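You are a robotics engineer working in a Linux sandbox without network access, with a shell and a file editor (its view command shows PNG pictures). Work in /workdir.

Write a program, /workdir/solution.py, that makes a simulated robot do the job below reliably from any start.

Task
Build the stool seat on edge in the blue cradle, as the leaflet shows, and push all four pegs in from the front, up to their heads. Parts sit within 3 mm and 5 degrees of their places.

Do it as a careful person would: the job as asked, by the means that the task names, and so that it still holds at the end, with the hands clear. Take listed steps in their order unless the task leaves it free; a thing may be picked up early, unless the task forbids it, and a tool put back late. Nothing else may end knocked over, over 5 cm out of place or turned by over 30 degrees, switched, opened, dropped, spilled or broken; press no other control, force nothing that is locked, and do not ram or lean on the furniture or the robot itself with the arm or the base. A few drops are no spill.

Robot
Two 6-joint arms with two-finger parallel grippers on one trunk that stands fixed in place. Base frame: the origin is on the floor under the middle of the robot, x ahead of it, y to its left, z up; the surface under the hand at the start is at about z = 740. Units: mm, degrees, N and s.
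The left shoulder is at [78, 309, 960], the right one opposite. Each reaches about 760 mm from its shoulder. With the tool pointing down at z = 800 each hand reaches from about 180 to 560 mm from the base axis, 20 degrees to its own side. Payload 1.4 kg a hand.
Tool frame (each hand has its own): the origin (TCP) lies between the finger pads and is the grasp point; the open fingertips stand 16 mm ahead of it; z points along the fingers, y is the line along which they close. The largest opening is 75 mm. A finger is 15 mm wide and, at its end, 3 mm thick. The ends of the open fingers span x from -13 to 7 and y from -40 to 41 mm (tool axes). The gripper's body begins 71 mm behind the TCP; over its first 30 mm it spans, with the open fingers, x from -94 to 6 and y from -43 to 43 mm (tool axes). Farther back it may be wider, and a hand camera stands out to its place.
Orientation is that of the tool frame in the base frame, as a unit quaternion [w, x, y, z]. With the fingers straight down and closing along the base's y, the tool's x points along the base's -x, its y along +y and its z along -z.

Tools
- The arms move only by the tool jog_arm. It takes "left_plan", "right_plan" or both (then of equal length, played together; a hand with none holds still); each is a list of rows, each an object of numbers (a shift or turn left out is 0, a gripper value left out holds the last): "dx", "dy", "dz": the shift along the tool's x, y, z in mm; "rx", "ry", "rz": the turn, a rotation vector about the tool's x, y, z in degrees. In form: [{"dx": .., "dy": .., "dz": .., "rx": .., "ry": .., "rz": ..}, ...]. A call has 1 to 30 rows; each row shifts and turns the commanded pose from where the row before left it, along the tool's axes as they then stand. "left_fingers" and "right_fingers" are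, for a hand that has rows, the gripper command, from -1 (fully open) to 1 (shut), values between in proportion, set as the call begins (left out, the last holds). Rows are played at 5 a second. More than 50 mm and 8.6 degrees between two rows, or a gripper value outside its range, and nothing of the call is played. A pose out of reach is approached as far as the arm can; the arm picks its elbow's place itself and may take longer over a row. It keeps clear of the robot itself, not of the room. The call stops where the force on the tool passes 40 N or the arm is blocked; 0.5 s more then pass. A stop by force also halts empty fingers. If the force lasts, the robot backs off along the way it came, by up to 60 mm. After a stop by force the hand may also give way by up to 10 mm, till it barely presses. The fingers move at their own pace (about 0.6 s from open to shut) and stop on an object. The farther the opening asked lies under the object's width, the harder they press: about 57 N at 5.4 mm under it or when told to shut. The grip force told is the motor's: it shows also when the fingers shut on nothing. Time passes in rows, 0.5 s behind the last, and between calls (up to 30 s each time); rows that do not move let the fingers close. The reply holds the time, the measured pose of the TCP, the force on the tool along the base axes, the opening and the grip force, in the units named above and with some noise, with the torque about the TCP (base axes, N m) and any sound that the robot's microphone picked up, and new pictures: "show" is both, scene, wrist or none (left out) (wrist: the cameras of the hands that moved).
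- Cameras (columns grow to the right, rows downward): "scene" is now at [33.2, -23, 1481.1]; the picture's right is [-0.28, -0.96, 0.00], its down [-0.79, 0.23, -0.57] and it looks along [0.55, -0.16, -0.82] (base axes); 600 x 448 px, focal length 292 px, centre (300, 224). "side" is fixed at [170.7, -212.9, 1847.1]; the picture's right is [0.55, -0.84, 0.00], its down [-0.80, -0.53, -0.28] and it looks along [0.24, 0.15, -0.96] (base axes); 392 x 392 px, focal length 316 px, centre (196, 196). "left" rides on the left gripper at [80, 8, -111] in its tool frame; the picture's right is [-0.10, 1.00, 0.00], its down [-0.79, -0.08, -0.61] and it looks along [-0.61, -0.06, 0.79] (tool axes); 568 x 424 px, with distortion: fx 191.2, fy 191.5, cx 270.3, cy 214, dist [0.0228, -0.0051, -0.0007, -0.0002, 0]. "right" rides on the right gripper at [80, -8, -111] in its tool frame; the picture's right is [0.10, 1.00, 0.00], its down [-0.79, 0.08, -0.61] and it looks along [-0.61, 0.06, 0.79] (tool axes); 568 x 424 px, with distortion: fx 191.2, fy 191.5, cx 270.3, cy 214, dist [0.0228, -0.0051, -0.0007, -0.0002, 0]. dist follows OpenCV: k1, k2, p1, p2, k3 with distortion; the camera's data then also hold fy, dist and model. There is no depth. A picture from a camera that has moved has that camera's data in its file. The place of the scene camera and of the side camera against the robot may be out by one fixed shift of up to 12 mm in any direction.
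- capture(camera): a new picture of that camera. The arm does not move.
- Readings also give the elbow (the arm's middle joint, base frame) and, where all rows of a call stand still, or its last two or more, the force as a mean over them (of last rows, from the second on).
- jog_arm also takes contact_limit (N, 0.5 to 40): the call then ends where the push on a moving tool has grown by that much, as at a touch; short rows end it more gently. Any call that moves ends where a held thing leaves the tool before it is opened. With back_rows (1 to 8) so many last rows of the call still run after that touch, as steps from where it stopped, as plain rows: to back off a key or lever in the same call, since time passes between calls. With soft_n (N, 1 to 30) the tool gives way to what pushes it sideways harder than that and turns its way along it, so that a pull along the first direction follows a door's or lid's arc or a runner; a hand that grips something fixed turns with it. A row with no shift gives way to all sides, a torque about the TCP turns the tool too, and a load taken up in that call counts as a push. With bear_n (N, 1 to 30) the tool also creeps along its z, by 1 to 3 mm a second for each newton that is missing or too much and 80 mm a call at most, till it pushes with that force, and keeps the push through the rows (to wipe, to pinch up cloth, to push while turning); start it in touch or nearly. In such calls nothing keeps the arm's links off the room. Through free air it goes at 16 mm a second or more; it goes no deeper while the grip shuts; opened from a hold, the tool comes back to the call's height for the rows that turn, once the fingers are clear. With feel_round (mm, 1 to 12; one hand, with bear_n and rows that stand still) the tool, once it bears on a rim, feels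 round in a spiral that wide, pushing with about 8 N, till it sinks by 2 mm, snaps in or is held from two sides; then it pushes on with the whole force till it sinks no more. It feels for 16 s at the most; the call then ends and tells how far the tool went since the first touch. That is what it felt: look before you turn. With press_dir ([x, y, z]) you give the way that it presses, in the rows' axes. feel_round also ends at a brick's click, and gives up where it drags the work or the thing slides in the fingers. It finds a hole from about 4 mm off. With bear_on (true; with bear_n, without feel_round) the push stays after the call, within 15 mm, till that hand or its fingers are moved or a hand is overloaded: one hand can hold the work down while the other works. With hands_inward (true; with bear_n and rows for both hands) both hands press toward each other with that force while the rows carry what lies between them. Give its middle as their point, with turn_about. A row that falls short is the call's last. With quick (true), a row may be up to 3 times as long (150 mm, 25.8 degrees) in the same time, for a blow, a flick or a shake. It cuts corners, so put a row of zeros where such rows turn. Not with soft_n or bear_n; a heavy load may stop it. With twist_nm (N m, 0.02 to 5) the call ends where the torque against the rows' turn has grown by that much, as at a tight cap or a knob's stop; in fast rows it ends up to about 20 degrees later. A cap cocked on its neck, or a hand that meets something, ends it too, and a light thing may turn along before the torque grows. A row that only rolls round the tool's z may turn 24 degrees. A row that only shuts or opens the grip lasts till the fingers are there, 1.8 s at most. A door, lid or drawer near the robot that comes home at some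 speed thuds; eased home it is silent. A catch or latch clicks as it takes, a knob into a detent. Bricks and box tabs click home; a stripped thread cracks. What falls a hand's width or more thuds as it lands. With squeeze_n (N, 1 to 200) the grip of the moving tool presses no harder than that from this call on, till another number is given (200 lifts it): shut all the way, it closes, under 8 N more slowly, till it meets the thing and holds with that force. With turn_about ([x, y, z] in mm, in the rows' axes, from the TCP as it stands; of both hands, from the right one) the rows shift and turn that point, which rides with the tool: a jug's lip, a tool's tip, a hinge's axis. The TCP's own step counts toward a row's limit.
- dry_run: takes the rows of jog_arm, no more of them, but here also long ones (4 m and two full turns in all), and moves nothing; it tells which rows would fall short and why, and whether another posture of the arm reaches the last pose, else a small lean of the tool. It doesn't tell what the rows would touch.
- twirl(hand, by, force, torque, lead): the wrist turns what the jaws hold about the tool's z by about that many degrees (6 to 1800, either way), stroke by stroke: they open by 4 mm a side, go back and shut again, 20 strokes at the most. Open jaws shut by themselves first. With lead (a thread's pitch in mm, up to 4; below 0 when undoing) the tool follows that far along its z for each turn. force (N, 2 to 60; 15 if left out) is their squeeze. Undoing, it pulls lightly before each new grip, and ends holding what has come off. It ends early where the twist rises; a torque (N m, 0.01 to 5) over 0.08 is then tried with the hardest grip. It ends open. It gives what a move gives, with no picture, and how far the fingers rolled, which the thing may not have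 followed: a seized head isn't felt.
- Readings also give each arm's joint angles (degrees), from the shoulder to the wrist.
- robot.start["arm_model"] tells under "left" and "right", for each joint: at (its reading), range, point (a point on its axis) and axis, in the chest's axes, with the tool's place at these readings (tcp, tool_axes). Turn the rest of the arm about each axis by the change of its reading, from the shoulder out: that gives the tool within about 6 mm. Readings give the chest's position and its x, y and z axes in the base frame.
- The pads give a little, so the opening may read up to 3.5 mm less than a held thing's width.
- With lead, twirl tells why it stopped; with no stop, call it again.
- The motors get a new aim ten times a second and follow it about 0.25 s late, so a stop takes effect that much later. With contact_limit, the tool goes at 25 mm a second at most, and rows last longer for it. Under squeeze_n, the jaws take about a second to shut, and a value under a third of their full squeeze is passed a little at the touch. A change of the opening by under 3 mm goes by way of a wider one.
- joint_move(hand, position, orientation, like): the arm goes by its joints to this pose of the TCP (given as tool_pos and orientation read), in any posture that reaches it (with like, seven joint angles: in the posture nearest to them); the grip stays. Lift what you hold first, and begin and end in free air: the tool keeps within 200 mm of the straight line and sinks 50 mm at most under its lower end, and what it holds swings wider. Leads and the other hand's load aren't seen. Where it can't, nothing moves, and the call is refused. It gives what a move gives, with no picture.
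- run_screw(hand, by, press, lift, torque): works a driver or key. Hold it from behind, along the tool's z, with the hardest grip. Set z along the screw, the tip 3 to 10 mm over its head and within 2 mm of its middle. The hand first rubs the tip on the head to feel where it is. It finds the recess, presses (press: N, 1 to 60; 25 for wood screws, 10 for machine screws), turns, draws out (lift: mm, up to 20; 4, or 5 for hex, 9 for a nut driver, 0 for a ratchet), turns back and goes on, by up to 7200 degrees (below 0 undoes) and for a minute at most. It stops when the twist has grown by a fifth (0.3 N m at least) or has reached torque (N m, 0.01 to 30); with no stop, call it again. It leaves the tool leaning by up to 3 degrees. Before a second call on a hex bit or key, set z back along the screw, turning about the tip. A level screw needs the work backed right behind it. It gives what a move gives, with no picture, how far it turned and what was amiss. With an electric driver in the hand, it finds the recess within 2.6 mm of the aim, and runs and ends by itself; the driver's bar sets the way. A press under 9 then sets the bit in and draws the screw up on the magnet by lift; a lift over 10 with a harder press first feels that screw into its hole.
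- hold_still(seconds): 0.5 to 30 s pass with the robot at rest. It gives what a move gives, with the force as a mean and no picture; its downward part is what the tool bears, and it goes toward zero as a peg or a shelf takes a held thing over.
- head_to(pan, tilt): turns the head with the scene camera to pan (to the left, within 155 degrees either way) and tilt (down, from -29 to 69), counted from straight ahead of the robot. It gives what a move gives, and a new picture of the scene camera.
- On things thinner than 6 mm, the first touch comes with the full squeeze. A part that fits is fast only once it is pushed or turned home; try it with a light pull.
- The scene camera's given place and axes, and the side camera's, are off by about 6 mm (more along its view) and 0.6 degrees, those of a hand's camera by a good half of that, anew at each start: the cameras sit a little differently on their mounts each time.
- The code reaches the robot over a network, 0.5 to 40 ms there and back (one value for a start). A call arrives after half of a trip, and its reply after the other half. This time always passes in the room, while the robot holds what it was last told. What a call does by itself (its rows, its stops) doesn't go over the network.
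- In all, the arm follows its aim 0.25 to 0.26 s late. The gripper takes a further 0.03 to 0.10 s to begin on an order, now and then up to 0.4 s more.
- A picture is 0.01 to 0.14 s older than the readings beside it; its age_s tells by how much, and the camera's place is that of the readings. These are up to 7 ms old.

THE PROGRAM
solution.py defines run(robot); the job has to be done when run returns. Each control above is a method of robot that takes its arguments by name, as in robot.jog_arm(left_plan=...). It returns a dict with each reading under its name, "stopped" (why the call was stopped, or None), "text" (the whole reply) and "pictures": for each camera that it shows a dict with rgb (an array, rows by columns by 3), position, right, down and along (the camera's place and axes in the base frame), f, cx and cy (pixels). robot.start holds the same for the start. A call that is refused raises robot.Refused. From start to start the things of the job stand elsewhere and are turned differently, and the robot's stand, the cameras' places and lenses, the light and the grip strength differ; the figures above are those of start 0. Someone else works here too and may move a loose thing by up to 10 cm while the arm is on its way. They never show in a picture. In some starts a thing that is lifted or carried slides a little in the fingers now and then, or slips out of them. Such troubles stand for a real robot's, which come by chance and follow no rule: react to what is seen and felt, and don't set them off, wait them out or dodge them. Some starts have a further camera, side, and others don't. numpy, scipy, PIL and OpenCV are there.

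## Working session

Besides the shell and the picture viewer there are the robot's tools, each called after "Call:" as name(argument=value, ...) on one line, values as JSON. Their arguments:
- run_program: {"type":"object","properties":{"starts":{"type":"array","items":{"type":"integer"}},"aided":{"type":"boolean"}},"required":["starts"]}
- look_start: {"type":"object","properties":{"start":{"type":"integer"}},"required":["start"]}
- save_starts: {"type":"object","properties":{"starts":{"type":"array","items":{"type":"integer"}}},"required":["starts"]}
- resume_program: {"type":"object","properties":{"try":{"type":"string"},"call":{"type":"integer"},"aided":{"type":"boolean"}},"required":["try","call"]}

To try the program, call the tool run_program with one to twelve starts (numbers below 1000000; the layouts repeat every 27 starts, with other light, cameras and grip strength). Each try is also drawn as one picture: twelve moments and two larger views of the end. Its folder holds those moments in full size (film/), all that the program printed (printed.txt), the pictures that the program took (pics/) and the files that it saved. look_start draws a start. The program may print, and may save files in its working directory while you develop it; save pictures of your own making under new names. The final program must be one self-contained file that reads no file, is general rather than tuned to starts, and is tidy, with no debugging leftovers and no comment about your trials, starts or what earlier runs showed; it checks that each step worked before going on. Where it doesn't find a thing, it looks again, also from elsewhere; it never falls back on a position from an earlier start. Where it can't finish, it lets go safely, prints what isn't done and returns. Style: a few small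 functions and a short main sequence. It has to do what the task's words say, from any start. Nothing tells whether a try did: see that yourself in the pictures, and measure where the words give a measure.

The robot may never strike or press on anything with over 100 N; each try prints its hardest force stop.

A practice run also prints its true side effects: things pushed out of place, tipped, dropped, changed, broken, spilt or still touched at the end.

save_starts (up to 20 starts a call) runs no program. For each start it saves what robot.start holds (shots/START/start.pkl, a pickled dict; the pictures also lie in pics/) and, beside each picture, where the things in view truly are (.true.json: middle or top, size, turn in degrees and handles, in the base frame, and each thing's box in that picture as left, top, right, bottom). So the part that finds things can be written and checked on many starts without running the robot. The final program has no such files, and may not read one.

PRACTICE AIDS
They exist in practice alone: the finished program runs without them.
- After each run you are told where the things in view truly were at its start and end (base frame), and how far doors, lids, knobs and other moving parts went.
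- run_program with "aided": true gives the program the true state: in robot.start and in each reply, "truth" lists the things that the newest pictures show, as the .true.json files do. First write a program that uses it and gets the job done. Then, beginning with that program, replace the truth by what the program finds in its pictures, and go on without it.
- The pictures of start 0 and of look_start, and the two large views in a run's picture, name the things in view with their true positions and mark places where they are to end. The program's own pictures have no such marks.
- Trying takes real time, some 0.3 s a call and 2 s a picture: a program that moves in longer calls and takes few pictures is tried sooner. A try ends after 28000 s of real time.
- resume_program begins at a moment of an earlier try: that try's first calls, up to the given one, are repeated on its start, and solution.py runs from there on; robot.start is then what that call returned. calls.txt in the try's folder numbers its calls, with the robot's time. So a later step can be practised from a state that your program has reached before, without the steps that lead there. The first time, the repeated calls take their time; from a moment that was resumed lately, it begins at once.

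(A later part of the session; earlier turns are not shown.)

```bash
cd /workdir; cat src/a_geometry.py src/b_shapes.py src/c_tracker.py
```

```text
"""Builds the stool seat on edge in the cradle: rail, three slats, top rail, four pegs.

Every part is found and tracked by fitting the edges of its model to the camera pictures. The
arms are soft and their readings inexact, so each arm is calibrated on the cradle as it works,
and every part is lined up by sight before it is pushed home. Units: mm, degrees, N.
"""
import contextlib
import functools
import itertools

import cv2
import numpy as np
from numpy.linalg import inv, norm, solve
from scipy.ndimage import gaussian_filter
from scipy.spatial import ConvexHull, cKDTree
from scipy.spatial.transform import Rotation

RNG = np.random.default_rng(0)
EYE = np.eye(4)
UP = np.array([0., 0., 1.])
SIDES = (-1, 1)


class Setback(Exception):
    """A step did not work out; the job goes on from what the cameras then show."""


# ---------------------------------------------------------------- poses

def pose(position=(0, 0, 0), axes=EYE[:3, :3]):
    T = np.eye(4)
    T[:3, :3], T[:3, 3] = axes, position
    return T


def twist(v):
    """The pose of a shift v[:3] and a rotation vector v[3:]."""
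    return pose(v[:3], cv2.Rodrigues(np.radians(np.array(v[3:], float)))[0])


def untwist(T):
    return np.r_[T[:3, 3], Rotation.from_matrix(T[:3, :3]).as_rotvec(degrees=True)]


def shift(x=0, y=0, z=0):
    return pose((x, y, z))


def turn(x=0, y=0, z=0):
    return twist((0, 0, 0, x, y, z))


def apply(T, points):
    return np.asarray(points, float) @ T[:3, :3].T + T[:3, 3]


def adjoint(T):
    """Turns small twists in the frame T into twists in the frame that T is given in."""
    A = np.zeros((6, 6))
    A[:3, :3] = A[3:, 3:] = T[:3, :3]
    A[:3, 3:] = np.radians(np.cross(T[:3, 3], T[:3, :3].T).T)
    return A


def spread(*sigmas):
    """The covariance of a twist, from six deviations or one for shifts and one for turns."""
    return np.diag(np.repeat(np.square(sigmas, dtype=float), 6 // len(sigmas)))


def box(x0, x1, y0, y1, z0, z1):
    return list(itertools.product((x0, x1), (y0, y1), (z0, z1)))


# ---------------------------------------------------------------- models of the things

class Shape:
    """Convex solids and flat marks, with points sampled along their edges."""

    def __init__(self, solids, marks=(), spacing=2.5):
        solids = [np.array(corners, float) for corners in solids]
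        self.bounds = [(v.min(0), v.max(0)) for v in solids]
        self.hulls, edges = [], []
        for v in solids:
            planes = ConvexHull(v).equations
            planes = planes[np.unique(planes.round(4) + 0., axis=0, return_index=True)[1]]
            on = np.abs(v @ planes[:, :3].T + planes[:, 3]) < 1e-3
            self.hulls.append(planes)
            edges += [(v[i], v[j], planes[on[i] & on[j]]) for i in range(len(v)) for j in range(i)
                      if (on[i] & on[j]).sum() == 2]
        for line, normal in marks:
            line, plane = np.array(line, float), np.r_[normal, -np.dot(normal, line[0])]
            edges += [(a, b, np.array([plane, plane])) for a, b in zip(line, line[1:])]
        samples = [(a + (b - a) * (k + .5) / n, (b - a) / n, faces, number)
                   for number, (a, b, faces) in enumerate(edges)
                   for n in [int(norm(b - a) / spacing)] for k in range(n)]
        self.points, self.steps, self.faces, self.edge = map(np.array, zip(*samples))
        self.size = norm(self.points, axis=1).max()
        bend = (self.faces[:, 0, :3] * self.faces[:, 1, :3]).sum(1)
        self.blunt = (bend > .5) & (bend < .9999)

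    @property
    def core(self):
        """Some points well inside the main solid."""
        low, high = self.bounds[0]
        return (low + high) / 2 + (high - low) * np.array(list(itertools.product((-.3, .3), (-.4, -.15, .15, .4), (-.3, .3))))

    def holds(self, points):
        return np.any([(points @ planes[:, :3].T + planes[:, 3] < 0).all(1) for planes in self.hulls], 0)

    def hides(self, eye, points):
        """Which of the points the solids hide from the eye."""
        result = np.zeros(len(points), bool)
        for planes in self.hulls:
            rate = (points - eye) @ planes[:, :3].T + 1e-9
            t = -(planes[:, :3] @ eye + planes[:, 3] + .3) / rate
            result |= np.where(rate < 0, t, 0).max(1) < np.where(rate > 0, t, 1).min(1).clip(None, 1)
        return result


def opening(axis, level, centre, half):
    """The rim of a rectangular hole in the face that lies at that level along the axis."""
    rim = np.array([(-1, -1), (1, -1), (1, 1), (-1, 1), (-1, -1)]) * half + centre
    return np.insert(rim.astype(float), axis, level, axis=1), np.sign(level) * np.eye(3)[axis]


def tapered(axis, *sections):
    """The corners of a bar along the axis; a section is its level and two half widths."""
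    return [np.insert(np.array([a * u, b * v], float), axis, level)
            for level, u, v in sections for a in SIDES for b in SIDES]


def cradle_solids():
    solids = [box(-70.3, 66.8, -140, 140, 3.4, 20.1), box(-23.8, 28.3, -135, 135, 20.1, 33.2)]
    for s in SIDES:
        solids.append([(x, s * y, z) for y in (40.4, 110.8) for x, z in
                       ((12.9, 33.2), (23.2, 33.2), (23.2, 60), (15.9, 60), (12.9, 57))])
        solids.append([(x, s * y, z) for x in (-19.6, 19.8) for y, z in
                       ((116.2, 33.2), (133.6, 33.2), (133.6, 50), (120.3, 50), (116.2, 47))])
        solids.append([(x, s * y, z) for y in (98.4, 114.7) for x, z in
                       ((-13, 33.2), (-23.1, 33.2), (-23.1, 41), (-15.1, 41), (-13, 39))])
    return solids


# In the cradle's axes: x from the front to the back, y along the rails, z up.
PITCH = 72
CRADLE = Shape(cradle_solids(), spacing=3)
RAIL = Shape([box(-12, 12, -115, 115, -15, 15)],
             [opening(2, 15 * s, (0, y), (4.25, 15.25)) for s in SIDES for y in (-PITCH, 0, PITCH)]
             + [opening(0, 12 * s, (y, 0), (3.4, 3.4)) for s in SIDES for y in (-PITCH, PITCH)], 2)
SLAT_SOLIDS = [box(-6.8, 6.8, -26.8, 26.8, -79.5, 79.5),
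               *(tapered(2, (79.5 * s, 4, 15), (106 * s, 4, 15), (109 * s, 2.25, 13.25)) for s in SIDES)]
SLAT_HOLES = [opening(0, 4 * s, (0, z), (3.65, 3.65)) for s in SIDES for z in (-95, 95)]
SOCKET_SOLID = box(-21, 21, -32, 32, -110, -81)
SLAT, SOCKET = Shape(SLAT_SOLIDS, SLAT_HOLES, 1.5), Shape([SOCKET_SOLID])
STORED_SLAT = Shape([*SLAT_SOLIDS[::2], SOCKET_SOLID], SLAT_HOLES[1::2])
PEG = Shape([box(-22.5, -.7, -6.55, 6.55, -6.55, 6.55), tapered(0, (-.7, 3, 3), (19.5, 3, 3), (22.5, 1.5, 1.5))],
            spacing=1)
FLIPS = [EYE, turn(x=180), turn(y=180), turn(z=180)]
SYMMETRIES = {RAIL: FLIPS, SLAT: FLIPS, PEG: [turn(x=a) for a in (0, 90, 180, 270)]}

# In the tool's axes; a finger's y counts from its pad.
FINGER_OUTLINE = np.array([(-62, 3.7, -40), (-6.5, -.5, 14), (6.9, .2, 16), (4, 5.1, 13),
                           (4, 6.35, -2), (3, 13.2, -18), (2, 25.8, -45)])
FINGER_SECTIONS = np.array([(16, -12, 7, 3), (-2, -26, 6, 6.5), (-45, -66, 3, 26), (-68, -86, 2, 31)])
FINGERS = [Shape([[(x, s * y, z) for z, x0, x1, thick in FINGER_SECTIONS for x in (x0, x1) for y in (0, thick)]],
                 spacing=20) for s in SIDES]
PALM = Shape([box(-94, 6, -45, 45, -101, -62), box(-76, -12, -32, 32, -170, -101)], spacing=20)


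# ---------------------------------------------------------------- fitting models to pictures

def sharpened(image):
    """The picture, crisped up as far as it takes to give all cameras about the same sharpness."""
    def slopes(picture, blur):
        return np.hypot(*np.gradient(cv2.GaussianBlur(picture.mean(2), (0, 0), blur)))

    detail, broad, fine = image - cv2.GaussianBlur(image, (0, 0), 1.3), slopes(image, 2), slopes(image, .5)
    edges = (broad > np.percentile(broad, 95)) & (fine >= .9 * cv2.dilate(fine, np.ones((3, 3))))
    return (image + float(np.clip(2.4 * (2.8 - np.median(fine[edges] / broad[edges])), 0, 2.5)) * detail).clip(0)


class View:
    """A picture, its camera's pose T and the bodies that are known to block its sight."""

    def __init__(self, picture):
        self.image = sharpened(picture['rgb'].astype(np.float32) / 255)
        self.raw = picture['rgb']  #dbg
        axes = np.column_stack([picture[key] for key in ('right', 'down', 'along')])
        self.T = pose(picture['position'], Rotation.from_matrix(axes).as_matrix())
        self.focal = np.array([picture['f'], picture.get('fy', picture['f'])])
        self.centre = np.array([picture['cx'], picture['cy']])
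        self.distortion = picture.get('dist', [0] * 5)
        self.blockers, self.sightings = [], None

    def project(self, points):
        p = apply(inv(self.T), points)
        depth = np.maximum(p[..., 2], 1e-3)
        x, y = p[..., 0] / depth, p[..., 1] / depth
        k1, k2, p1, p2, k3 = self.distortion
        r = np.minimum(x * x + y * y, 4.5)
        g = 1 + r * (k1 + r * (k2 + r * k3))
        return np.stack([x * g + 2 * p1 * x * y + p2 * (r + 2 * x * x),
                         y * g + 2 * p2 * x * y + p1 * (r + 2 * y * y)], -1) * self.focal + self.centre

    def rays(self, pixels):
        flat = ((pixels - self.centre) / self.focal)[:, None]
        flat = cv2.undistortPoints(flat, np.eye(3), np.array(self.distortion, float))[:, 0]
        return np.c_[flat, np.ones(len(flat))] @ self.T[:3, :3].T

    def grain(self):
        """Per pixel a complex number: twice the direction of the edge there, and up to 1 for its clearness."""
        smooth = cv2.GaussianBlur(self.image, (0, 0), .7)
        down, right = np.gradient(smooth - .5 * smooth.mean(2, keepdims=True), axis=(0, 1))
        field = gaussian_filter(((down - 1j * right) ** 2).sum(2) / (smooth.mean(2) + .05) ** 2, .9)
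        return field / (np.abs(field) + .002)

    def tint(self):
        """Per pixel the logarithms of red over green, of green over blue, and of green."""
        return np.log(cv2.GaussianBlur(self.image, (0, 0), 1) + .002) @ [[1, 0, 0], [-1, 1, 1], [0, -1, 0]]

    def at(self, field, pixels):
        column, row = np.moveaxis(np.rint(pixels * self.frames(pixels)[..., None]).astype(int), -1, 0)
        return field[row, column]

    def frames(self, pixels):
        return ((pixels > 3) & (pixels < np.array(self.image.shape[1::-1]) - 4)).all(-1)


def hidden(eye, points, bodies):
    """Which of the points the bodies hide from the eye."""
    result = np.zeros(len(points), bool)
    for shape, T in bodies:
        back = inv(T)
        result[~result] = shape.hides(apply(back, eye), apply(back, points[~result]))
    return result


def outline(view, bodies, others):
    """The bodies' visible edge points, with their pixels, normals in the picture and weights."""
    eye, found = view.T[:3, 3], []
    for number, (shape, T) in enumerate(bodies):
        facing = shape.faces @ np.r_[apply(inv(T), eye), 1] > 0
        keep = facing.any(1) & ~(facing.all(1) & shape.blunt)
        found.append((apply(T, shape.points[keep]), shape.steps[keep] @ T[:3, :3].T, shape.edge[keep] + 1000 * number))
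    points, steps, edge = map(np.concatenate, zip(*found))
    seen = view.frames(view.project(points))
    seen[seen] = ~hidden(eye, points[seen], [*bodies, *others, *view.blockers])
    points, steps, edge = points[seen], steps[seen], edge[seen]
    pixels = view.project(points)
    along = view.project(points + steps / 2) - view.project(points - steps / 2)
    length = norm(along, axis=1) + 1e-9
    normals, weights = along[:, ::-1] * [-1, 1] / length[:, None], np.minimum(length / 3, 1.3)
    a, b = cKDTree(pixels).query_pairs(4, output_type='ndarray').T
    blurred = ((edge[a] != edge[b]) & (np.abs((normals[a] * normals[b]).sum(1)) > .8)
               & (np.abs(((pixels[a] - pixels[b]) * normals[a]).sum(1)) < 2.2))
    weights[np.r_[a[blurred], b[blurred]]] *= .25
    return points, pixels, normals, weights


def nearest_edges(view, pixels, normals, reach):
    """For each half-pixel offset along each normal: the nearest edge in the picture and its strength."""
    offsets = np.arange(-reach - 1.5, reach + 1.6, .5)
    profile = 0
    for aside in (-1.2, 0, 1.2):
        spots = (pixels + aside * normals[:, ::-1] * [-1, 1])[:, None] + offsets[:, None] * normals[:, None]
        profile += cv2.remap(view.image, spots.astype(np.float32), None, cv2.INTER_CUBIC,
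                             borderMode=cv2.BORDER_REPLICATE) / 3
    change = profile[:, 4:] - profile[:, :-4]
    slope = norm(change - .5 * change.mean(2, keepdims=True), axis=2)
    a, b, c, offsets = slope[:, :-2], slope[:, 1:-1], slope[:, 2:], offsets[3:-3]
    contrast = 14.3 * b / (profile[:, 3:-3].mean(2) + .05)
    peak = (b >= a) & (b > c) & (contrast > .3)
    place = np.where(peak, offsets + .25 * (a - c) / np.minimum(a - 2 * b + c, -1e-9), 1e3)
    strength = np.where(peak, contrast ** 2 / (contrast ** 2 + 1), 0)
    rows, index = np.arange(len(pixels))[:, None], np.arange(len(offsets))
    below = np.maximum.accumulate(np.where(peak, index, 0), 1)
    above = np.minimum.accumulate(np.where(peak, index, index[-1])[:, ::-1], 1)[:, ::-1]
    pull = [strength[rows, i] / (1 + (place[rows, i] - offsets) ** 2) for i in (below, above)]
    best = np.where(pull[0] > pull[1], below, above)
    return place[rows, best], strength[rows, best]


class Fit:
    """The motion that lays bodies on their edges in a view, given its covariance in some frame.

    move: that motion, in the world; twist and cov: the same in the frame, and what is left unsure;
    weight: how much edge should be visible; quality: the share of it that was found.
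    """

    def __init__(self, view, bodies, frame, cov, others=(), guesses=200, start=0):
        basis, u = np.linalg.cholesky(cov), np.zeros(6) + start
        self.quality, self.weight, information = 0, 0, np.eye(6)
        for count, scale in ((guesses, 1), (guesses // 5 + 1, .25), (1, 0), (1, 0)):
            move = frame @ twist(basis @ u) @ inv(frame)
            points, pixels, normals, weights = outline(view, [(s, move @ T) for s, T in bodies], others)
            if len(points) < 8:
                break
            self.weight = weights.sum()
            if count > 1 and len(points) > 400:
                some = RNG.choice(len(points), 400, replace=False)
                points, pixels, normals, weights = points[some], pixels[some], normals[some], weights[some]
            nudged = [view.project(points + .01 * (b[:3] + np.cross(np.radians(b[3:]), points)))
                      for b in (adjoint(shift(*(move @ frame)[:3, 3] - frame[:3, 3]) @ frame) @ basis).T]
            J = 100 * ((np.array(nudged) - pixels) * normals).sum(2).T
            tries = RNG.normal(size=(count, 6)) * scale * (np.arange(count) > 0)[:, None]
            reach = int(np.clip(4 + 2.5 * scale * np.percentile(norm(J, axis=1), 80), 4, 45))
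            u, self.quality, information = descend(u, tries, J, weights, *nearest_edges(view, pixels, normals, reach))
        self.twist, self.cov = basis @ u, basis @ inv(information) @ basis.T
        self.move = frame @ twist(self.twist) @ inv(frame)
        self.found = self.weight > 8 and self.quality > .5


class PartFit(Fit):
    """The fit of one small body, whose apparent size is a poor measure of its distance."""

    def __init__(self, view, shape, T, frame, cov, others, guesses=200):
        depth = np.r_[(view.T - T)[:3, 3] @ frame[:3, :3] * .8 / shape.size, 0, 0, 0]
        total = cov + np.outer(depth, depth)
        super().__init__(view, [(shape, T)], frame, total, others, guesses)
        self.raw = self.move @ T  #dbg
        gain = cov @ inv(total)
        self.twist, self.cov = gain @ self.twist, cov - gain @ (total - self.cov) @ gain.T
        self.T = frame @ twist(self.twist) @ inv(frame) @ T


def descend(u, tries, J, weights, place, strength):
    """Robust least squares from many starting points at once; gives the best of them."""
    rows, middle = np.arange(len(J)), place.shape[1] // 2
    JJ = (J[:, :, None] * J[:, None]).reshape(len(J), -1)
    for width in (4, 3, 2.5, 2, 1.5, 1.2, 1, .8, .8) if len(tries) > 1 else (.8, .7, .6, .6):
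        offsets = tries @ J.T
        i = np.clip(np.rint(2 * offsets) + middle, 0, 2 * middle).astype(int)
        miss = place[rows, i] - offsets
        match = weights * strength[rows, i] / (1 + (miss / width) ** 2)
        w = match / (width ** 2 + miss ** 2)
        information = (w @ JJ).reshape(-1, 6, 6) + np.eye(6)
        tries = tries + solve(information, ((w * miss) @ J - tries - u)[..., None])[..., 0]
    best = np.argmax(match.sum(1) - .5 * ((tries + u) ** 2).sum(1))
    return u + tries[best], match[best].sum() / weights.sum(), information[best]
```

```bash
cd /workdir; cat src/d_arm.py src/e_bench.py
```

```text
# ---------------------------------------------------------------- the arms

OPEN, EMPTY = 75, 6  # the widest opening, and one that is narrower than any part
DRAG = np.array([.47, 1.4, 1.08, 1.3, 1.05, .87])  # how far each joint trails its aim, to begin with
SPRINGS = np.array([40, 40, 40, 5, 5, 5])  # the joints' stiffness in N m per radian
UNSURE = .6  # the share of a surprise that is put down to the motors' aim, while that is poorly known
RUN_UP = .8  # a joint stops repeatably only after this much travel in one direction
RUN_IN = 18  # and the tool only after this long a run

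# An arm's errors: per joint an offset, a backlash, a sag and a passing error; a shift of its base;
# a twist of its tool.
OFFSET, BACKLASH, SAG, PASSING, BASE, TOOL = (slice(a, b) for a, b in
                                              ((0, 6), (6, 12), (12, 18), (18, 24), (24, 27), (27, 33)))
ERROR_SIZES = np.r_[[1.5, 2, 2, 2.5, 2, 3], [.25] * 6, [.7] * 6, [.1, .12, .12, .25, .25, .25], [8] * 3, [1] * 3, [.4] * 3]


def finger_points():
    points = []
    for z in (16, 11, 5, -2, -10, -20, -31, -43, -55, -68):
        x0, x1, thick = (np.interp(-z, -FINGER_SECTIONS[:, 0], column) for column in FINGER_SECTIONS.T[1:])
        points += [(x, y, z) for x in np.linspace(x0, x1, int((x1 - x0) / 11) + 2) for y in (0, thick)]
    return np.array(points)


# The hand as balls (x, y, z, radius): palm, motor and the camera's rod.
FINGER_POINTS = finger_points()
HAND_BALLS = np.array([(x, y, -86, 18) for x in (-80, -56, -32, -8) for y in (-30, -10, 10, 30)]
                      + [(-44, 0, -120, 35), (-44, 0, -155, 38), (10, 0, -130, 14), (35, 0, -130, 14),
                         (60, 0, -125, 14)])


def hand_bodies(T, width):
    return [(PALM, T), *((finger, T @ shift(y=s * width / 2)) for s, finger in zip(SIDES, FINGERS))]


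def with_radius(points, radius):
    return np.c_[points, np.full(len(points), radius)]


def eased(path):
    """The path without its first point, and slowing down at its end."""
    path = list(path)
    for k in range(2):
        if np.abs(path[-1] - path[-2]).max() > .6:
            path.insert(-1, .3 * path[-2] + .7 * path[-1])
    return path[1:]


class Arm:
    """One arm. Joint angles q and poses are true ones, as far as its errors have been learned."""

    def __init__(self, robot, name):
        self.robot, self.name = robot, name
        start, model = robot.start, robot.start['arm_model'][name]
        chest = pose(start['chest position'], Rotation.from_matrix(np.transpose(start['chest axes'])).as_matrix())
        self.used = np.diff(model['range'])[:, 0] > 0
        self.zero, self.limits, pivots, axes = (np.array(model[key])[self.used] for key in ('at', 'range', 'point', 'axis'))
        self.pivots, self.axes = apply(chest, pivots), axes @ chest[:3, :3].T / norm(axes, axis=1)[:, None]
        self.screws = np.zeros((6, 4, 4))
        self.screws[:, :3, :3] = np.cross(np.eye(3), self.axes[:, None])
        self.screws[:, :3, 3] = np.cross(self.pivots, self.axes)
        self.rest = chest @ pose(model['tcp'], Rotation.from_matrix(np.transpose(model['tool_axes'])).as_matrix())
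        self.errors, self.cov = np.zeros(len(ERROR_SIZES)), np.diag(ERROR_SIZES ** 2)
        self.side, self.bias, self.drag = np.zeros(6), np.zeros(6), DRAG.copy()
        self.read(start)
        self.aim, self.unsure = self.reading.copy(), UNSURE
        self.mount = inv(self.chain(self.reading)[0]) @ View(start['pictures'][name]).T
        self.held, self.grip, self.grip_cov = None, EYE, None  # the part in the hand, and its pose in the tool's axes
        self.way_out = None  # the shift that takes the hand clear of what it works on

    def chain(self, q):
        """The tool's pose, the joints' pivots, and the tool's twist (own axes) per degree of each joint."""
        angles = np.radians(q - self.zero)[:, None, None]
        turns = EYE + np.sin(angles) * self.screws + (1 - np.cos(angles)) * (self.screws @ self.screws)
        links = np.array(list(itertools.accumulate(turns, np.matmul)))
        T = links[-1] @ self.rest
        pivots = (links[:, :3, :3] @ self.pivots[..., None])[..., 0] + links[:, :3, 3]
        axes = (links[:, :3, :3] @ self.axes[..., None])[..., 0] @ T[:3, :3]
        return T, pivots, np.hstack([np.radians(np.cross(axes, (T[:3, 3] - pivots) @ T[:3, :3])), axes]).T

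    def invert(self, goal, q):
        """The joint angles nearest to q for that pose of the bare chain, and by how much they miss it."""
        scale = np.array([1, 1, 1, 3, 3, 3])
        for _ in range(25):
            T, _, J = self.chain(q)
            step = inv(T) @ goal
            miss = np.r_[step[:3, 3], np.degrees(cv2.Rodrigues(step[:3, :3])[0][:, 0])] * scale
            J = J * scale[:, None]
            change = solve(J.T @ J + .01 * np.eye(6), J.T @ miss)
            before, q = q, np.clip(q + change / max(1, np.abs(change).max() / 25), *self.limits.T)
            if np.abs(q - before).max() < 1e-3:
                break
        return q, norm(miss)

    def read(self, reply):
        w, *xyz = reply[self.name + '_orientation']
        T = pose(reply[self.name + '_tool_pos'], Rotation.from_quat([*xyz, w]).as_matrix())
        rounded = np.array(reply[self.name + '_joint angles'])[self.used]
        rough, _, J = self.chain(rounded)
        self.reading = rounded + solve(J.T @ J + 10 * np.eye(6), J.T @ untwist(inv(rough) @ T))
        self.width = reply[self.name + '_width']

    def burden(self, q):
        """A measure of the hand's weight on each joint."""
        T, _, J = self.chain(q)
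        return T[2, :3] @ (J[:3] + np.radians(np.cross(J[3:].T, [-40, 0, -90])).T) / 5

    def error_terms(self, q):
        """The matrix that turns the error parameters into errors of the joint angles."""
        return np.hstack([np.eye(6), np.diag(self.side), np.diag(self.burden(q)), np.eye(6), np.zeros((6, 9))])

    def lead(self, q):
        """How far the motors must aim beyond where the joints are to stop; the shoulder drags more under a load."""
        burden = self.burden(q)
        return self.side * self.drag * np.r_[1, .2 + .64 * abs(burden[1]), np.ones(4)] + .14 * burden + self.bias

    @property
    def q(self):
        return self.reading + self.error_terms(self.reading) @ self.errors

    def place(self, q):
        return shift(*self.errors[BASE]) @ self.chain(q)[0] @ twist(self.errors[TOOL])

    @property
    def T(self):
        return self.place(self.q)

    def reach(self, T, near=None):
        """The joint angles for a pose of the tool, or None where it is out of reach."""
        goal = shift(*-self.errors[BASE]) @ T @ inv(twist(self.errors[TOOL]))
        if near is None:
            wrist, rest = (apply(P, (-44, 0, -170)) - self.pivots[0] for P in (goal, self.rest))
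            swing = np.degrees(np.arctan2(wrist[1], wrist[0]) - np.arctan2(rest[1], rest[0]))
            near = np.r_[self.zero[0] + swing * self.axes[0, 2], 20, 80, 20, 90, 0]
        q, miss = self.invert(goal, near)
        return q if miss < .3 and self.leeway(q) > 0 else None

    def leeway(self, q):
        """How far the joints are from their ends, from a stretched elbow and from a wrist right over the shoulder."""
        reading, radius = q - self.errors[OFFSET], norm((self.chain(q)[1][3] - self.pivots[0])[:2])
        return min(*reading - self.limits[:, 0] - 2.5, *self.limits[:, 1] - reading - 2.5, q[1] + 25, 2 * q[2] - 34, radius / 4 - 25)

    def sensitivity(self):
        """The tool's twist per unit of each error parameter."""
        T, _, J = self.chain(self.q)
        H = J @ self.error_terms(self.reading)
        H[:3, BASE], H[:, TOOL] = T[:3, :3].T, np.eye(6)
        return H

    def doubt(self):
        H = self.sensitivity()
        return H @ self.cov @ H.T

    def calibrate(self, fit):
        """Takes in a fit of fixed things that was made in the tool's frame with self.doubt()."""
        doubt = self.doubt()
        gain = self.cov @ self.sensitivity().T @ inv(doubt)
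        self.errors += gain @ untwist(inv(twist(fit.twist)))
        self.cov -= gain @ (doubt - fit.cov) @ gain.T

    def forget(self, share):
        """Lets the passing errors fade by that share, and the offsets drift a little."""
        keep = np.ones(len(self.errors))
        keep[PASSING] = 1 - share
        self.errors *= keep
        self.cov = self.cov * keep * keep[:, None] + np.diag((1 - keep ** 2) * ERROR_SIZES ** 2)
        self.cov[OFFSET, OFFSET] += .02 * share ** 2 * np.eye(6)

    def hand_balls(self, width, T, fine=False):
        """The hand at pose T as balls (x, y, z, radius)."""
        points = np.vstack([(FINGER_POINTS + (0, width / 2, 0)) * (1, s, 1) for s in SIDES])
        fingers = with_radius(points, 0) if fine else with_radius(points[::5], 6)
        balls = np.vstack([fingers, HAND_BALLS, [*self.mount[:3, 3] + (3, 0, -6), 20]])
        return np.c_[apply(T, balls[:, :3]), balls[:, 3]]

    def balls(self, q, width=None, load=True, fine=False):
        """The arm from the elbow on, its hand and its load as balls."""
        T, pivots = self.place(q), self.chain(q)[1] + self.errors[BASE]
        balls = [self.hand_balls(self.width if width is None else width, T, fine),
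                 with_radius(np.vstack([np.linspace(pivots[2], pivots[3], 6), pivots[4]]), 48)]
        if load and self.held:
            balls.append(with_radius(apply(T @ self.grip, self.held.shape.points[::5 if fine else 20]), 0))
        return np.vstack(balls)

    def play(self, aims, **options):
        """Sends the motors through these joint aims."""
        path = [self.aim]
        for aim in np.clip(aims, *(self.limits + (.5, -.5)).T):
            step = untwist(inv(self.chain(path[-1])[0]) @ self.chain(aim)[0])
            path += list(np.linspace(path[-1], aim, int(max(norm(step[:3]) / 45, norm(step[3:]) / 7.5)) + 2)[1:])
        for first in range(0, len(path) - 1, 30):
            piece = path[first:first + 31]
            steps = [untwist(inv(self.chain(a)[0]) @ self.chain(b)[0]) for a, b in zip(piece, piece[1:])]
            rows = [dict(zip(('dx', 'dy', 'dz', 'rx', 'ry', 'rz'), step.tolist())) for step in steps]
            reply = self.robot.jog_arm(**{self.name + '_plan': rows}, **options)
            self.read(reply)
            self.aim = piece[-1]
            short = any('out of reach' in key for key in reply)
            self.unsure = UNSURE if short or reply['stopped'] else self.unsure
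            if reply['stopped'] or any('out of reach' in key for key in reply): log(reply['text'], self.aim, self.reading)  #dbg
            if reply['stopped'] or short and (np.abs(self.aim - self.reading) > DRAG + 3).any():
                self.aim, self.bias, self.side = self.reading.copy(), np.zeros(6), np.zeros(6)
                raise Setback(f"the {self.name} arm stopped: {reply['stopped'] or 'out of reach'}")
        if self.held and self.width < EMPTY:
            raise Setback(f'the {self.name} hand has lost its part')

    def follow(self, path, free=True):
        """Moves through true joint angles, leading each joint by its drag. In free air that is learned."""
        aims, last, run = [], self.q, np.zeros(6)
        path = eased([last, *path])
        for q in path:
            side = np.where(np.abs(q - last) > .05, np.sign(q - last), self.side)
            run = np.where(side == self.side, run, 0) + np.abs(q - last)
            self.side, last = side, q
            aims.append(q - self.error_terms(q) @ self.errors + self.lead(q))
        travel = np.abs(path[-1] - self.q).max()
        self.play(aims + aims[-1:])
        jlog(self, path, run, free)  #dbg
        if free:
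            surprise = (self.aim - self.reading - self.lead(path[-1])) * (run > .6)
            self.drag = np.clip(self.drag + .2 * surprise.clip(-1, 1) * self.side, .6 * DRAG, 1.4 * DRAG)
            if travel > 8:  # nothing was touched, so the motors' aim is not quite where it was thought to be
                self.aim, self.bias = self.aim - self.unsure * (surprise + self.bias), .25 * surprise.clip(-1, 1)
                self.unsure = max(.2, self.unsure / (1 + self.unsure))
            else:
                self.bias = np.clip(self.bias + .3 * surprise, -.6, .6)
        self.forget(min(1, (.15 if free else .6) + travel / 20))

    def line(self, goal, step=12):
        """The joint path that takes the tool straight to the goal."""
        start, path = self.T, [self.q]
        change = untwist(inv(start) @ goal)
        count = int(max(norm(change[:3]) / step, norm(change[3:]) / 4)) + 1
        for k in range(count):
            path.append(self.reach(start @ twist(change * (k + 1) / count), path[-1]))
            if path[-1] is None:
                raise Setback(f'the {self.name} hand does not reach far enough')
        return path[1:]

    def leave(self):
        """Takes the hand clear of what it works on, as far as it reaches with the elbow still bent."""
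        offset, self.way_out = self.way_out, None
        for share, bend in ((1, 35), (.8, 30), (.6, 0), (.4, 0)) if offset is not None else ():
            goal = shift(*share * offset) @ self.T
            q = self.reach(goal, self.q)
            if q is not None and q[2] > bend:
                return self.follow(self.line(goal, 4), free=False)

    def settle(self, goal, way, beyond=0):
        """Runs along the way to the goal, each joint with a run-up; and without a halt so far beyond, where it may touch."""
        start = self.line(shift(*-RUN_IN * way) @ goal)
        end = self.reach(goal, start[-1])
        if end is None:
            raise Setback(f'the {self.name} hand does not reach far enough')
        step = end - start[-1]
        side = np.where((np.abs(step) > .2) | (self.side == 0), np.copysign(1, step), self.side)
        run_up = np.linspace(end - side * np.maximum(np.abs(step), RUN_UP), end, 6)
        onward = np.linspace(end, end + step * (step * side > 0) * beyond / RUN_IN, beyond // 3 + 1)[1:]
        self.follow([*start[:-1], run_up[0], *run_up, *onward], free=not beyond)

    def advance(self, goal):
        """Goes on to a goal close by, perhaps in contact, without turning a joint back by a mere trifle."""
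        path = self.line(goal, 2.5)
        step = path[-1] - self.q
        self.follow(np.where((step * self.side < 0) & (np.abs(step) < .3), self.q, path), free=False)

    def shove(self, force, point):
        """Presses briefly with a force at a point, leading each joint as far as its spring needs for that."""
        J, force = self.chain(self.q)[2], force @ self.T[:3, :3]
        torques = force @ np.degrees(J[:3]) + np.cross(apply(inv(self.T), point), force) @ J[3:]
        lead = np.degrees(torques / 1000 / SPRINGS)
        self.play([self.aim + share * lead for share in (.3, .6, 1, 1, .6, .3, 0, 0)])
        self.forget(.8)

    def relax(self):
        """Takes the strain out of the joints, so that the hand does not jump when it lets go."""
        self.side = np.zeros(6)
        self.play([self.reading + self.lead(self.q)] * 2)

    def fingers(self, width):
        self.play([self.aim] * 4, **{self.name + '_fingers': float(np.clip(1 - 2 * width / OPEN, -1, 1))})


# ---------------------------------------------------------------- the stool

class Joint:
    """Where a part goes in the cradle, what it goes into and which way, and its leading points.

    The stages tell how far the part has yet to go when these points enter, when it is caught by
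    the joint, when the hand may let go of it, and when it counts as home.
    """

    def __init__(self, name, shape, place, hosts, axis, tips, stages):
        self.name, self.shape, self.T, self.hosts = name, shape, shift(*place), hosts
        self.axis, self.tips = np.array(axis, float), np.array(tips, float)
        self.depth, self.caught, self.enough, self.home = stages


RAIL_TIPS = [(0, -PITCH - 15, -15), (0, PITCH + 15, -15)]
SLAT_TIPS = [(0, -15, -109), (0, 15, -109)]
BOTTOM = Joint('bottom rail', RAIL, (0, 0, 48.5), [], -UP, RAIL_TIPS, (27, 12, 2, 2))
SLATS = [Joint(f'{name} slat', SLAT, (0, y, 143.5), [BOTTOM], -UP, SLAT_TIPS, (29, 27.8, 14, 3))
         for name, y in (('left', PITCH), ('middle', 0), ('right', -PITCH))]
TOP = Joint('top rail', RAIL, (0, 0, 238.5), SLATS, -UP, RAIL_TIPS, (29, 27.8, 14, 2))
PEGS = [Joint(f'{name} peg of the {hosts[0].name}', PEG, hosts[0].T[:3, 3] + (-11.3, y, 0), hosts, (1, 0, 0),
              [(22.5, 0, 0)], (23.2, 15, 8, 1.8))
        for hosts in ([TOP, *SLATS], [BOTTOM]) for name, y in (('left', PITCH), ('right', -PITCH))]
JOINTS = [BOTTOM, *SLATS, TOP, *PEGS]


# ---------------------------------------------------------------- what stands on the bench

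BOARD = 9  # the parts boards' height over the table


class Part:
    """A thing with its pose T in the world, and the covariance of that pose along the world's axes."""

    def __init__(self, shape, T, cov=None):
        self.shape, self.T, self.cov = shape, T, cov


class Bench:
    """The robot and all that is known of its workplace."""

    def __init__(self, robot):
        self.robot = robot
        self.arms = [Arm(robot, name) for name in ('left', 'right')]
        self.cradle, self.loose, self.sockets = None, [], []
        self.built = {}  # for each joint that holds its part: how far that still has to go in
        self.surveyed, self.setbacks = False, 0
        self.sway = EYE  # how the work has moved in the cradle

    def other(self, arm):
        return self.arms[arm is self.arms[0]]

    def seat(self, joint):
        return self.sway @ self.cradle.T @ joint.T

    def way(self, joint):
        return self.seat(joint)[:3, :3] @ joint.axis

    def offset(self, joint, T):
        """How far a part at T still has to go in, and how far its leading points are off to the side."""
        off = apply(inv(self.seat(joint)) @ T, joint.tips) - joint.tips
        togo = -off @ joint.axis
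        return togo.max(), np.abs(off + togo[:, None] * joint.axis).max()

    def bodies(self, things):
        return [(thing.shape, self.seat(thing) if thing in JOINTS else thing.T) for thing in things]

    def standing(self, *but):
        """The bodies of all things that stand on the bench."""
        return self.bodies(thing for thing in [self.cradle, *self.built, *self.loose, *self.sockets] if thing not in but)

    def loads(self):
        return [(arm.held.shape, arm.T @ arm.grip) for arm in self.arms if arm.held]

    def needs(self, shape):
        return any(joint.shape is shape and joint not in self.built for joint in JOINTS)

    def missing(self, shape):
        """How many parts of a shape are not accounted for."""
        known = [*self.built, *self.loose, *(arm.held for arm in self.arms if arm.held)]
        return sum(joint.shape is shape for joint in JOINTS) - sum(thing.shape is shape for thing in known)

    def hands(self):
        return [body for arm in self.arms for body in hand_bodies(arm.T, arm.width)]

    def fit(self, view, things, frame, cov):
        """Fits some of the things, moved as one, to a view; from many starts if they may be far off."""
        starts = [0, *RNG.normal(size=(min(80, int(np.trace(cov[:3, :3]) / 15)), 6))] if self.cradle in things else [0]
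        bodies, others = self.bodies(things), self.standing(*things) + self.loads()
        fit = max((Fit(view, bodies, frame, cov, others, start=start) for start in starts), key=lambda fit: fit.quality)
        note(view, 'fixed' if self.cradle in things else 'near', fit, [(s, fit.move @ T) for s, T in self.bodies(things)], self.standing(*things) + self.loads())  #dbg
        return fit

    def view(self, arm, steady=True):
        """A new picture from a hand's camera. The arm is calibrated on the cradle, and on the work if that is steady."""
        reply = self.robot.jog_arm(**{arm.name + '_plan': [{}]}, show='wrist')
        arm.read(reply)
        view = View(reply['pictures'][arm.name])
        view.arm = arm  #dbg
        view.T, view.blockers = arm.T @ arm.mount, self.hands()
        seated = [joint for joint, togo in self.built.items() if steady and togo <= joint.home]
        fit = self.fit(view, [self.cradle, *seated], arm.T, arm.doubt())
        if fit.weight > 40 and fit.quality > (.5 if arm.errors.any() else .73):
            arm.calibrate(fit)
        view.T, view.blockers = arm.T @ arm.mount, self.hands()
        return view

    def refit(self, view, part):
        """Updates a part's pose from a view, if it shows there about where it is expected."""
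        others = self.standing(part) + self.loads()
        fit = PartFit(view, part.shape, part.T, shift(*part.T[:3, 3]), part.cov + spread(1, .4), others)
        note(view, 'part', fit, [(part.shape, fit.raw)], others)  #dbg
        if fit.found:
            part.T, part.cov = fit.T, fit.cov
        return fit.found


class Room:
    """The obstacles for one arm at one moment."""

    def __init__(self, bench, arm, more=(), floor=BOARD, but=(), alone=False, slack=0):
        self.arm, self.cradle = arm, bench.cradle.T
        blocks = [(T, bounds) for shape, T in [*bench.standing(*but), *more] for bounds in shape.bounds]
        blocks += [(self.cradle, [(-2000, -2000, -500), (2000, 2000, floor)]),  # the table
                   (self.cradle, [(175, -230, 0), (900, 230, 290)]),  # the leaflet
                   (self.cradle, [(340, -2000, 0), (900, 2000, 2000)]),  # the wall
                   (EYE, [(-200, -400, 740), (168, 400, 930)]), (EYE, [(-200, -90, 840), (70, 90, 1600)])]  # the trunk
        self.frames = np.array([inv(T @ shift(*np.mean(bounds, 0))) for T, bounds in blocks])
        self.halves = np.array([np.ptp(bounds, axis=0) / 2 - slack for _, bounds in blocks])
        other = bench.other(arm)
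        self.balls = None if alone else other.balls(other.q, load=other.held not in but)

    def gap(self, balls):
        """The least distance of the balls from the things."""
        local = np.abs(self.frames[:, :3, :3] @ balls[:, :3].T + self.frames[:, :3, 3:]) - self.halves[..., None]
        return (norm(local.clip(0), axis=1) + local.max(1).clip(None, 0) - balls[:, 3]).min()

    def clearance(self, q, width=None, load=True):
        gap = self.gap(self.arm.balls(q, width, load, fine=True))
        if self.balls is None:
            return gap
        balls = self.arm.balls(q, width, load)
        apart = norm(balls[:, None, :3] - self.balls[:, :3], axis=2) - balls[:, 3:] - self.balls[:, 3]
        return min(gap, apart.min() - 10)

    def steps(self, a, b, length):
        ends = [self.arm.place(q)[:3, 3] for q in (a, (a + b) / 2, b)]
        count = int(max(norm(np.diff(ends, axis=0), axis=1).sum() / length, np.abs(b - a).max() * 6 / length)) + 1
        return np.linspace(a, b, count + 1)[1:]

    def route(self, goal):
        """A free joint path to the goal, with a wide margin if there is room for that."""
        for margin in (25, 8):
            corners = self.detour(self.arm.q, goal, margin)
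            if corners:
                return np.vstack([self.steps(a, b, 35) for a, b in zip(corners, corners[1:])])
        raise Setback(f'no free way for the {self.arm.name} hand')

    def detour(self, start, goal, margin):
        """The corners of a joint path that is tighter than the margin only near its ends, or None."""
        ends = [(self.arm.place(q)[:3, 3], self.clearance(q) - 2) for q in (start, goal)]

        def free(a, b):
            for q in RNG.permutation(self.steps(a, b, 18)):
                here = self.arm.place(q)[:3, 3]
                if self.clearance(q) < min(margin, *(gap + margin / 125 * norm(here - end) for end, gap in ends)):
                    return False
            return True

        if free(start, goal):
            return [start, goal]
        trees = [[[start]], [[goal]]]
        for attempt in range(600):
            scatter = RNG.normal(size=6) * min(40, 8 + attempt / 4) - (0, 8, 0, 0, 0, 0)
            via = start + (goal - start) * RNG.random() + scatter
            if self.arm.leeway(via) < 0 or self.clearance(via) < margin:
                continue
            legs = [next((path + [via] for path in tree[:1] + sorted(tree[1:], key=lambda p: norm(p[-1] - via))[:2]
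                          if free(path[-1], via)), None) for tree in trees]
            if all(legs):
                return legs[0] + legs[1][-2::-1]
            for tree, leg in zip(trees, legs):
                tree += [leg] if leg else []
        return None


def travel(bench, arm, goal):
    """Takes the tool to a pose, round all obstacles."""
    q = arm.reach(goal)
    if q is None:
        raise Setback(f'the {arm.name} hand does not reach far enough')
    arm.follow(Room(bench, arm).route(q))
```

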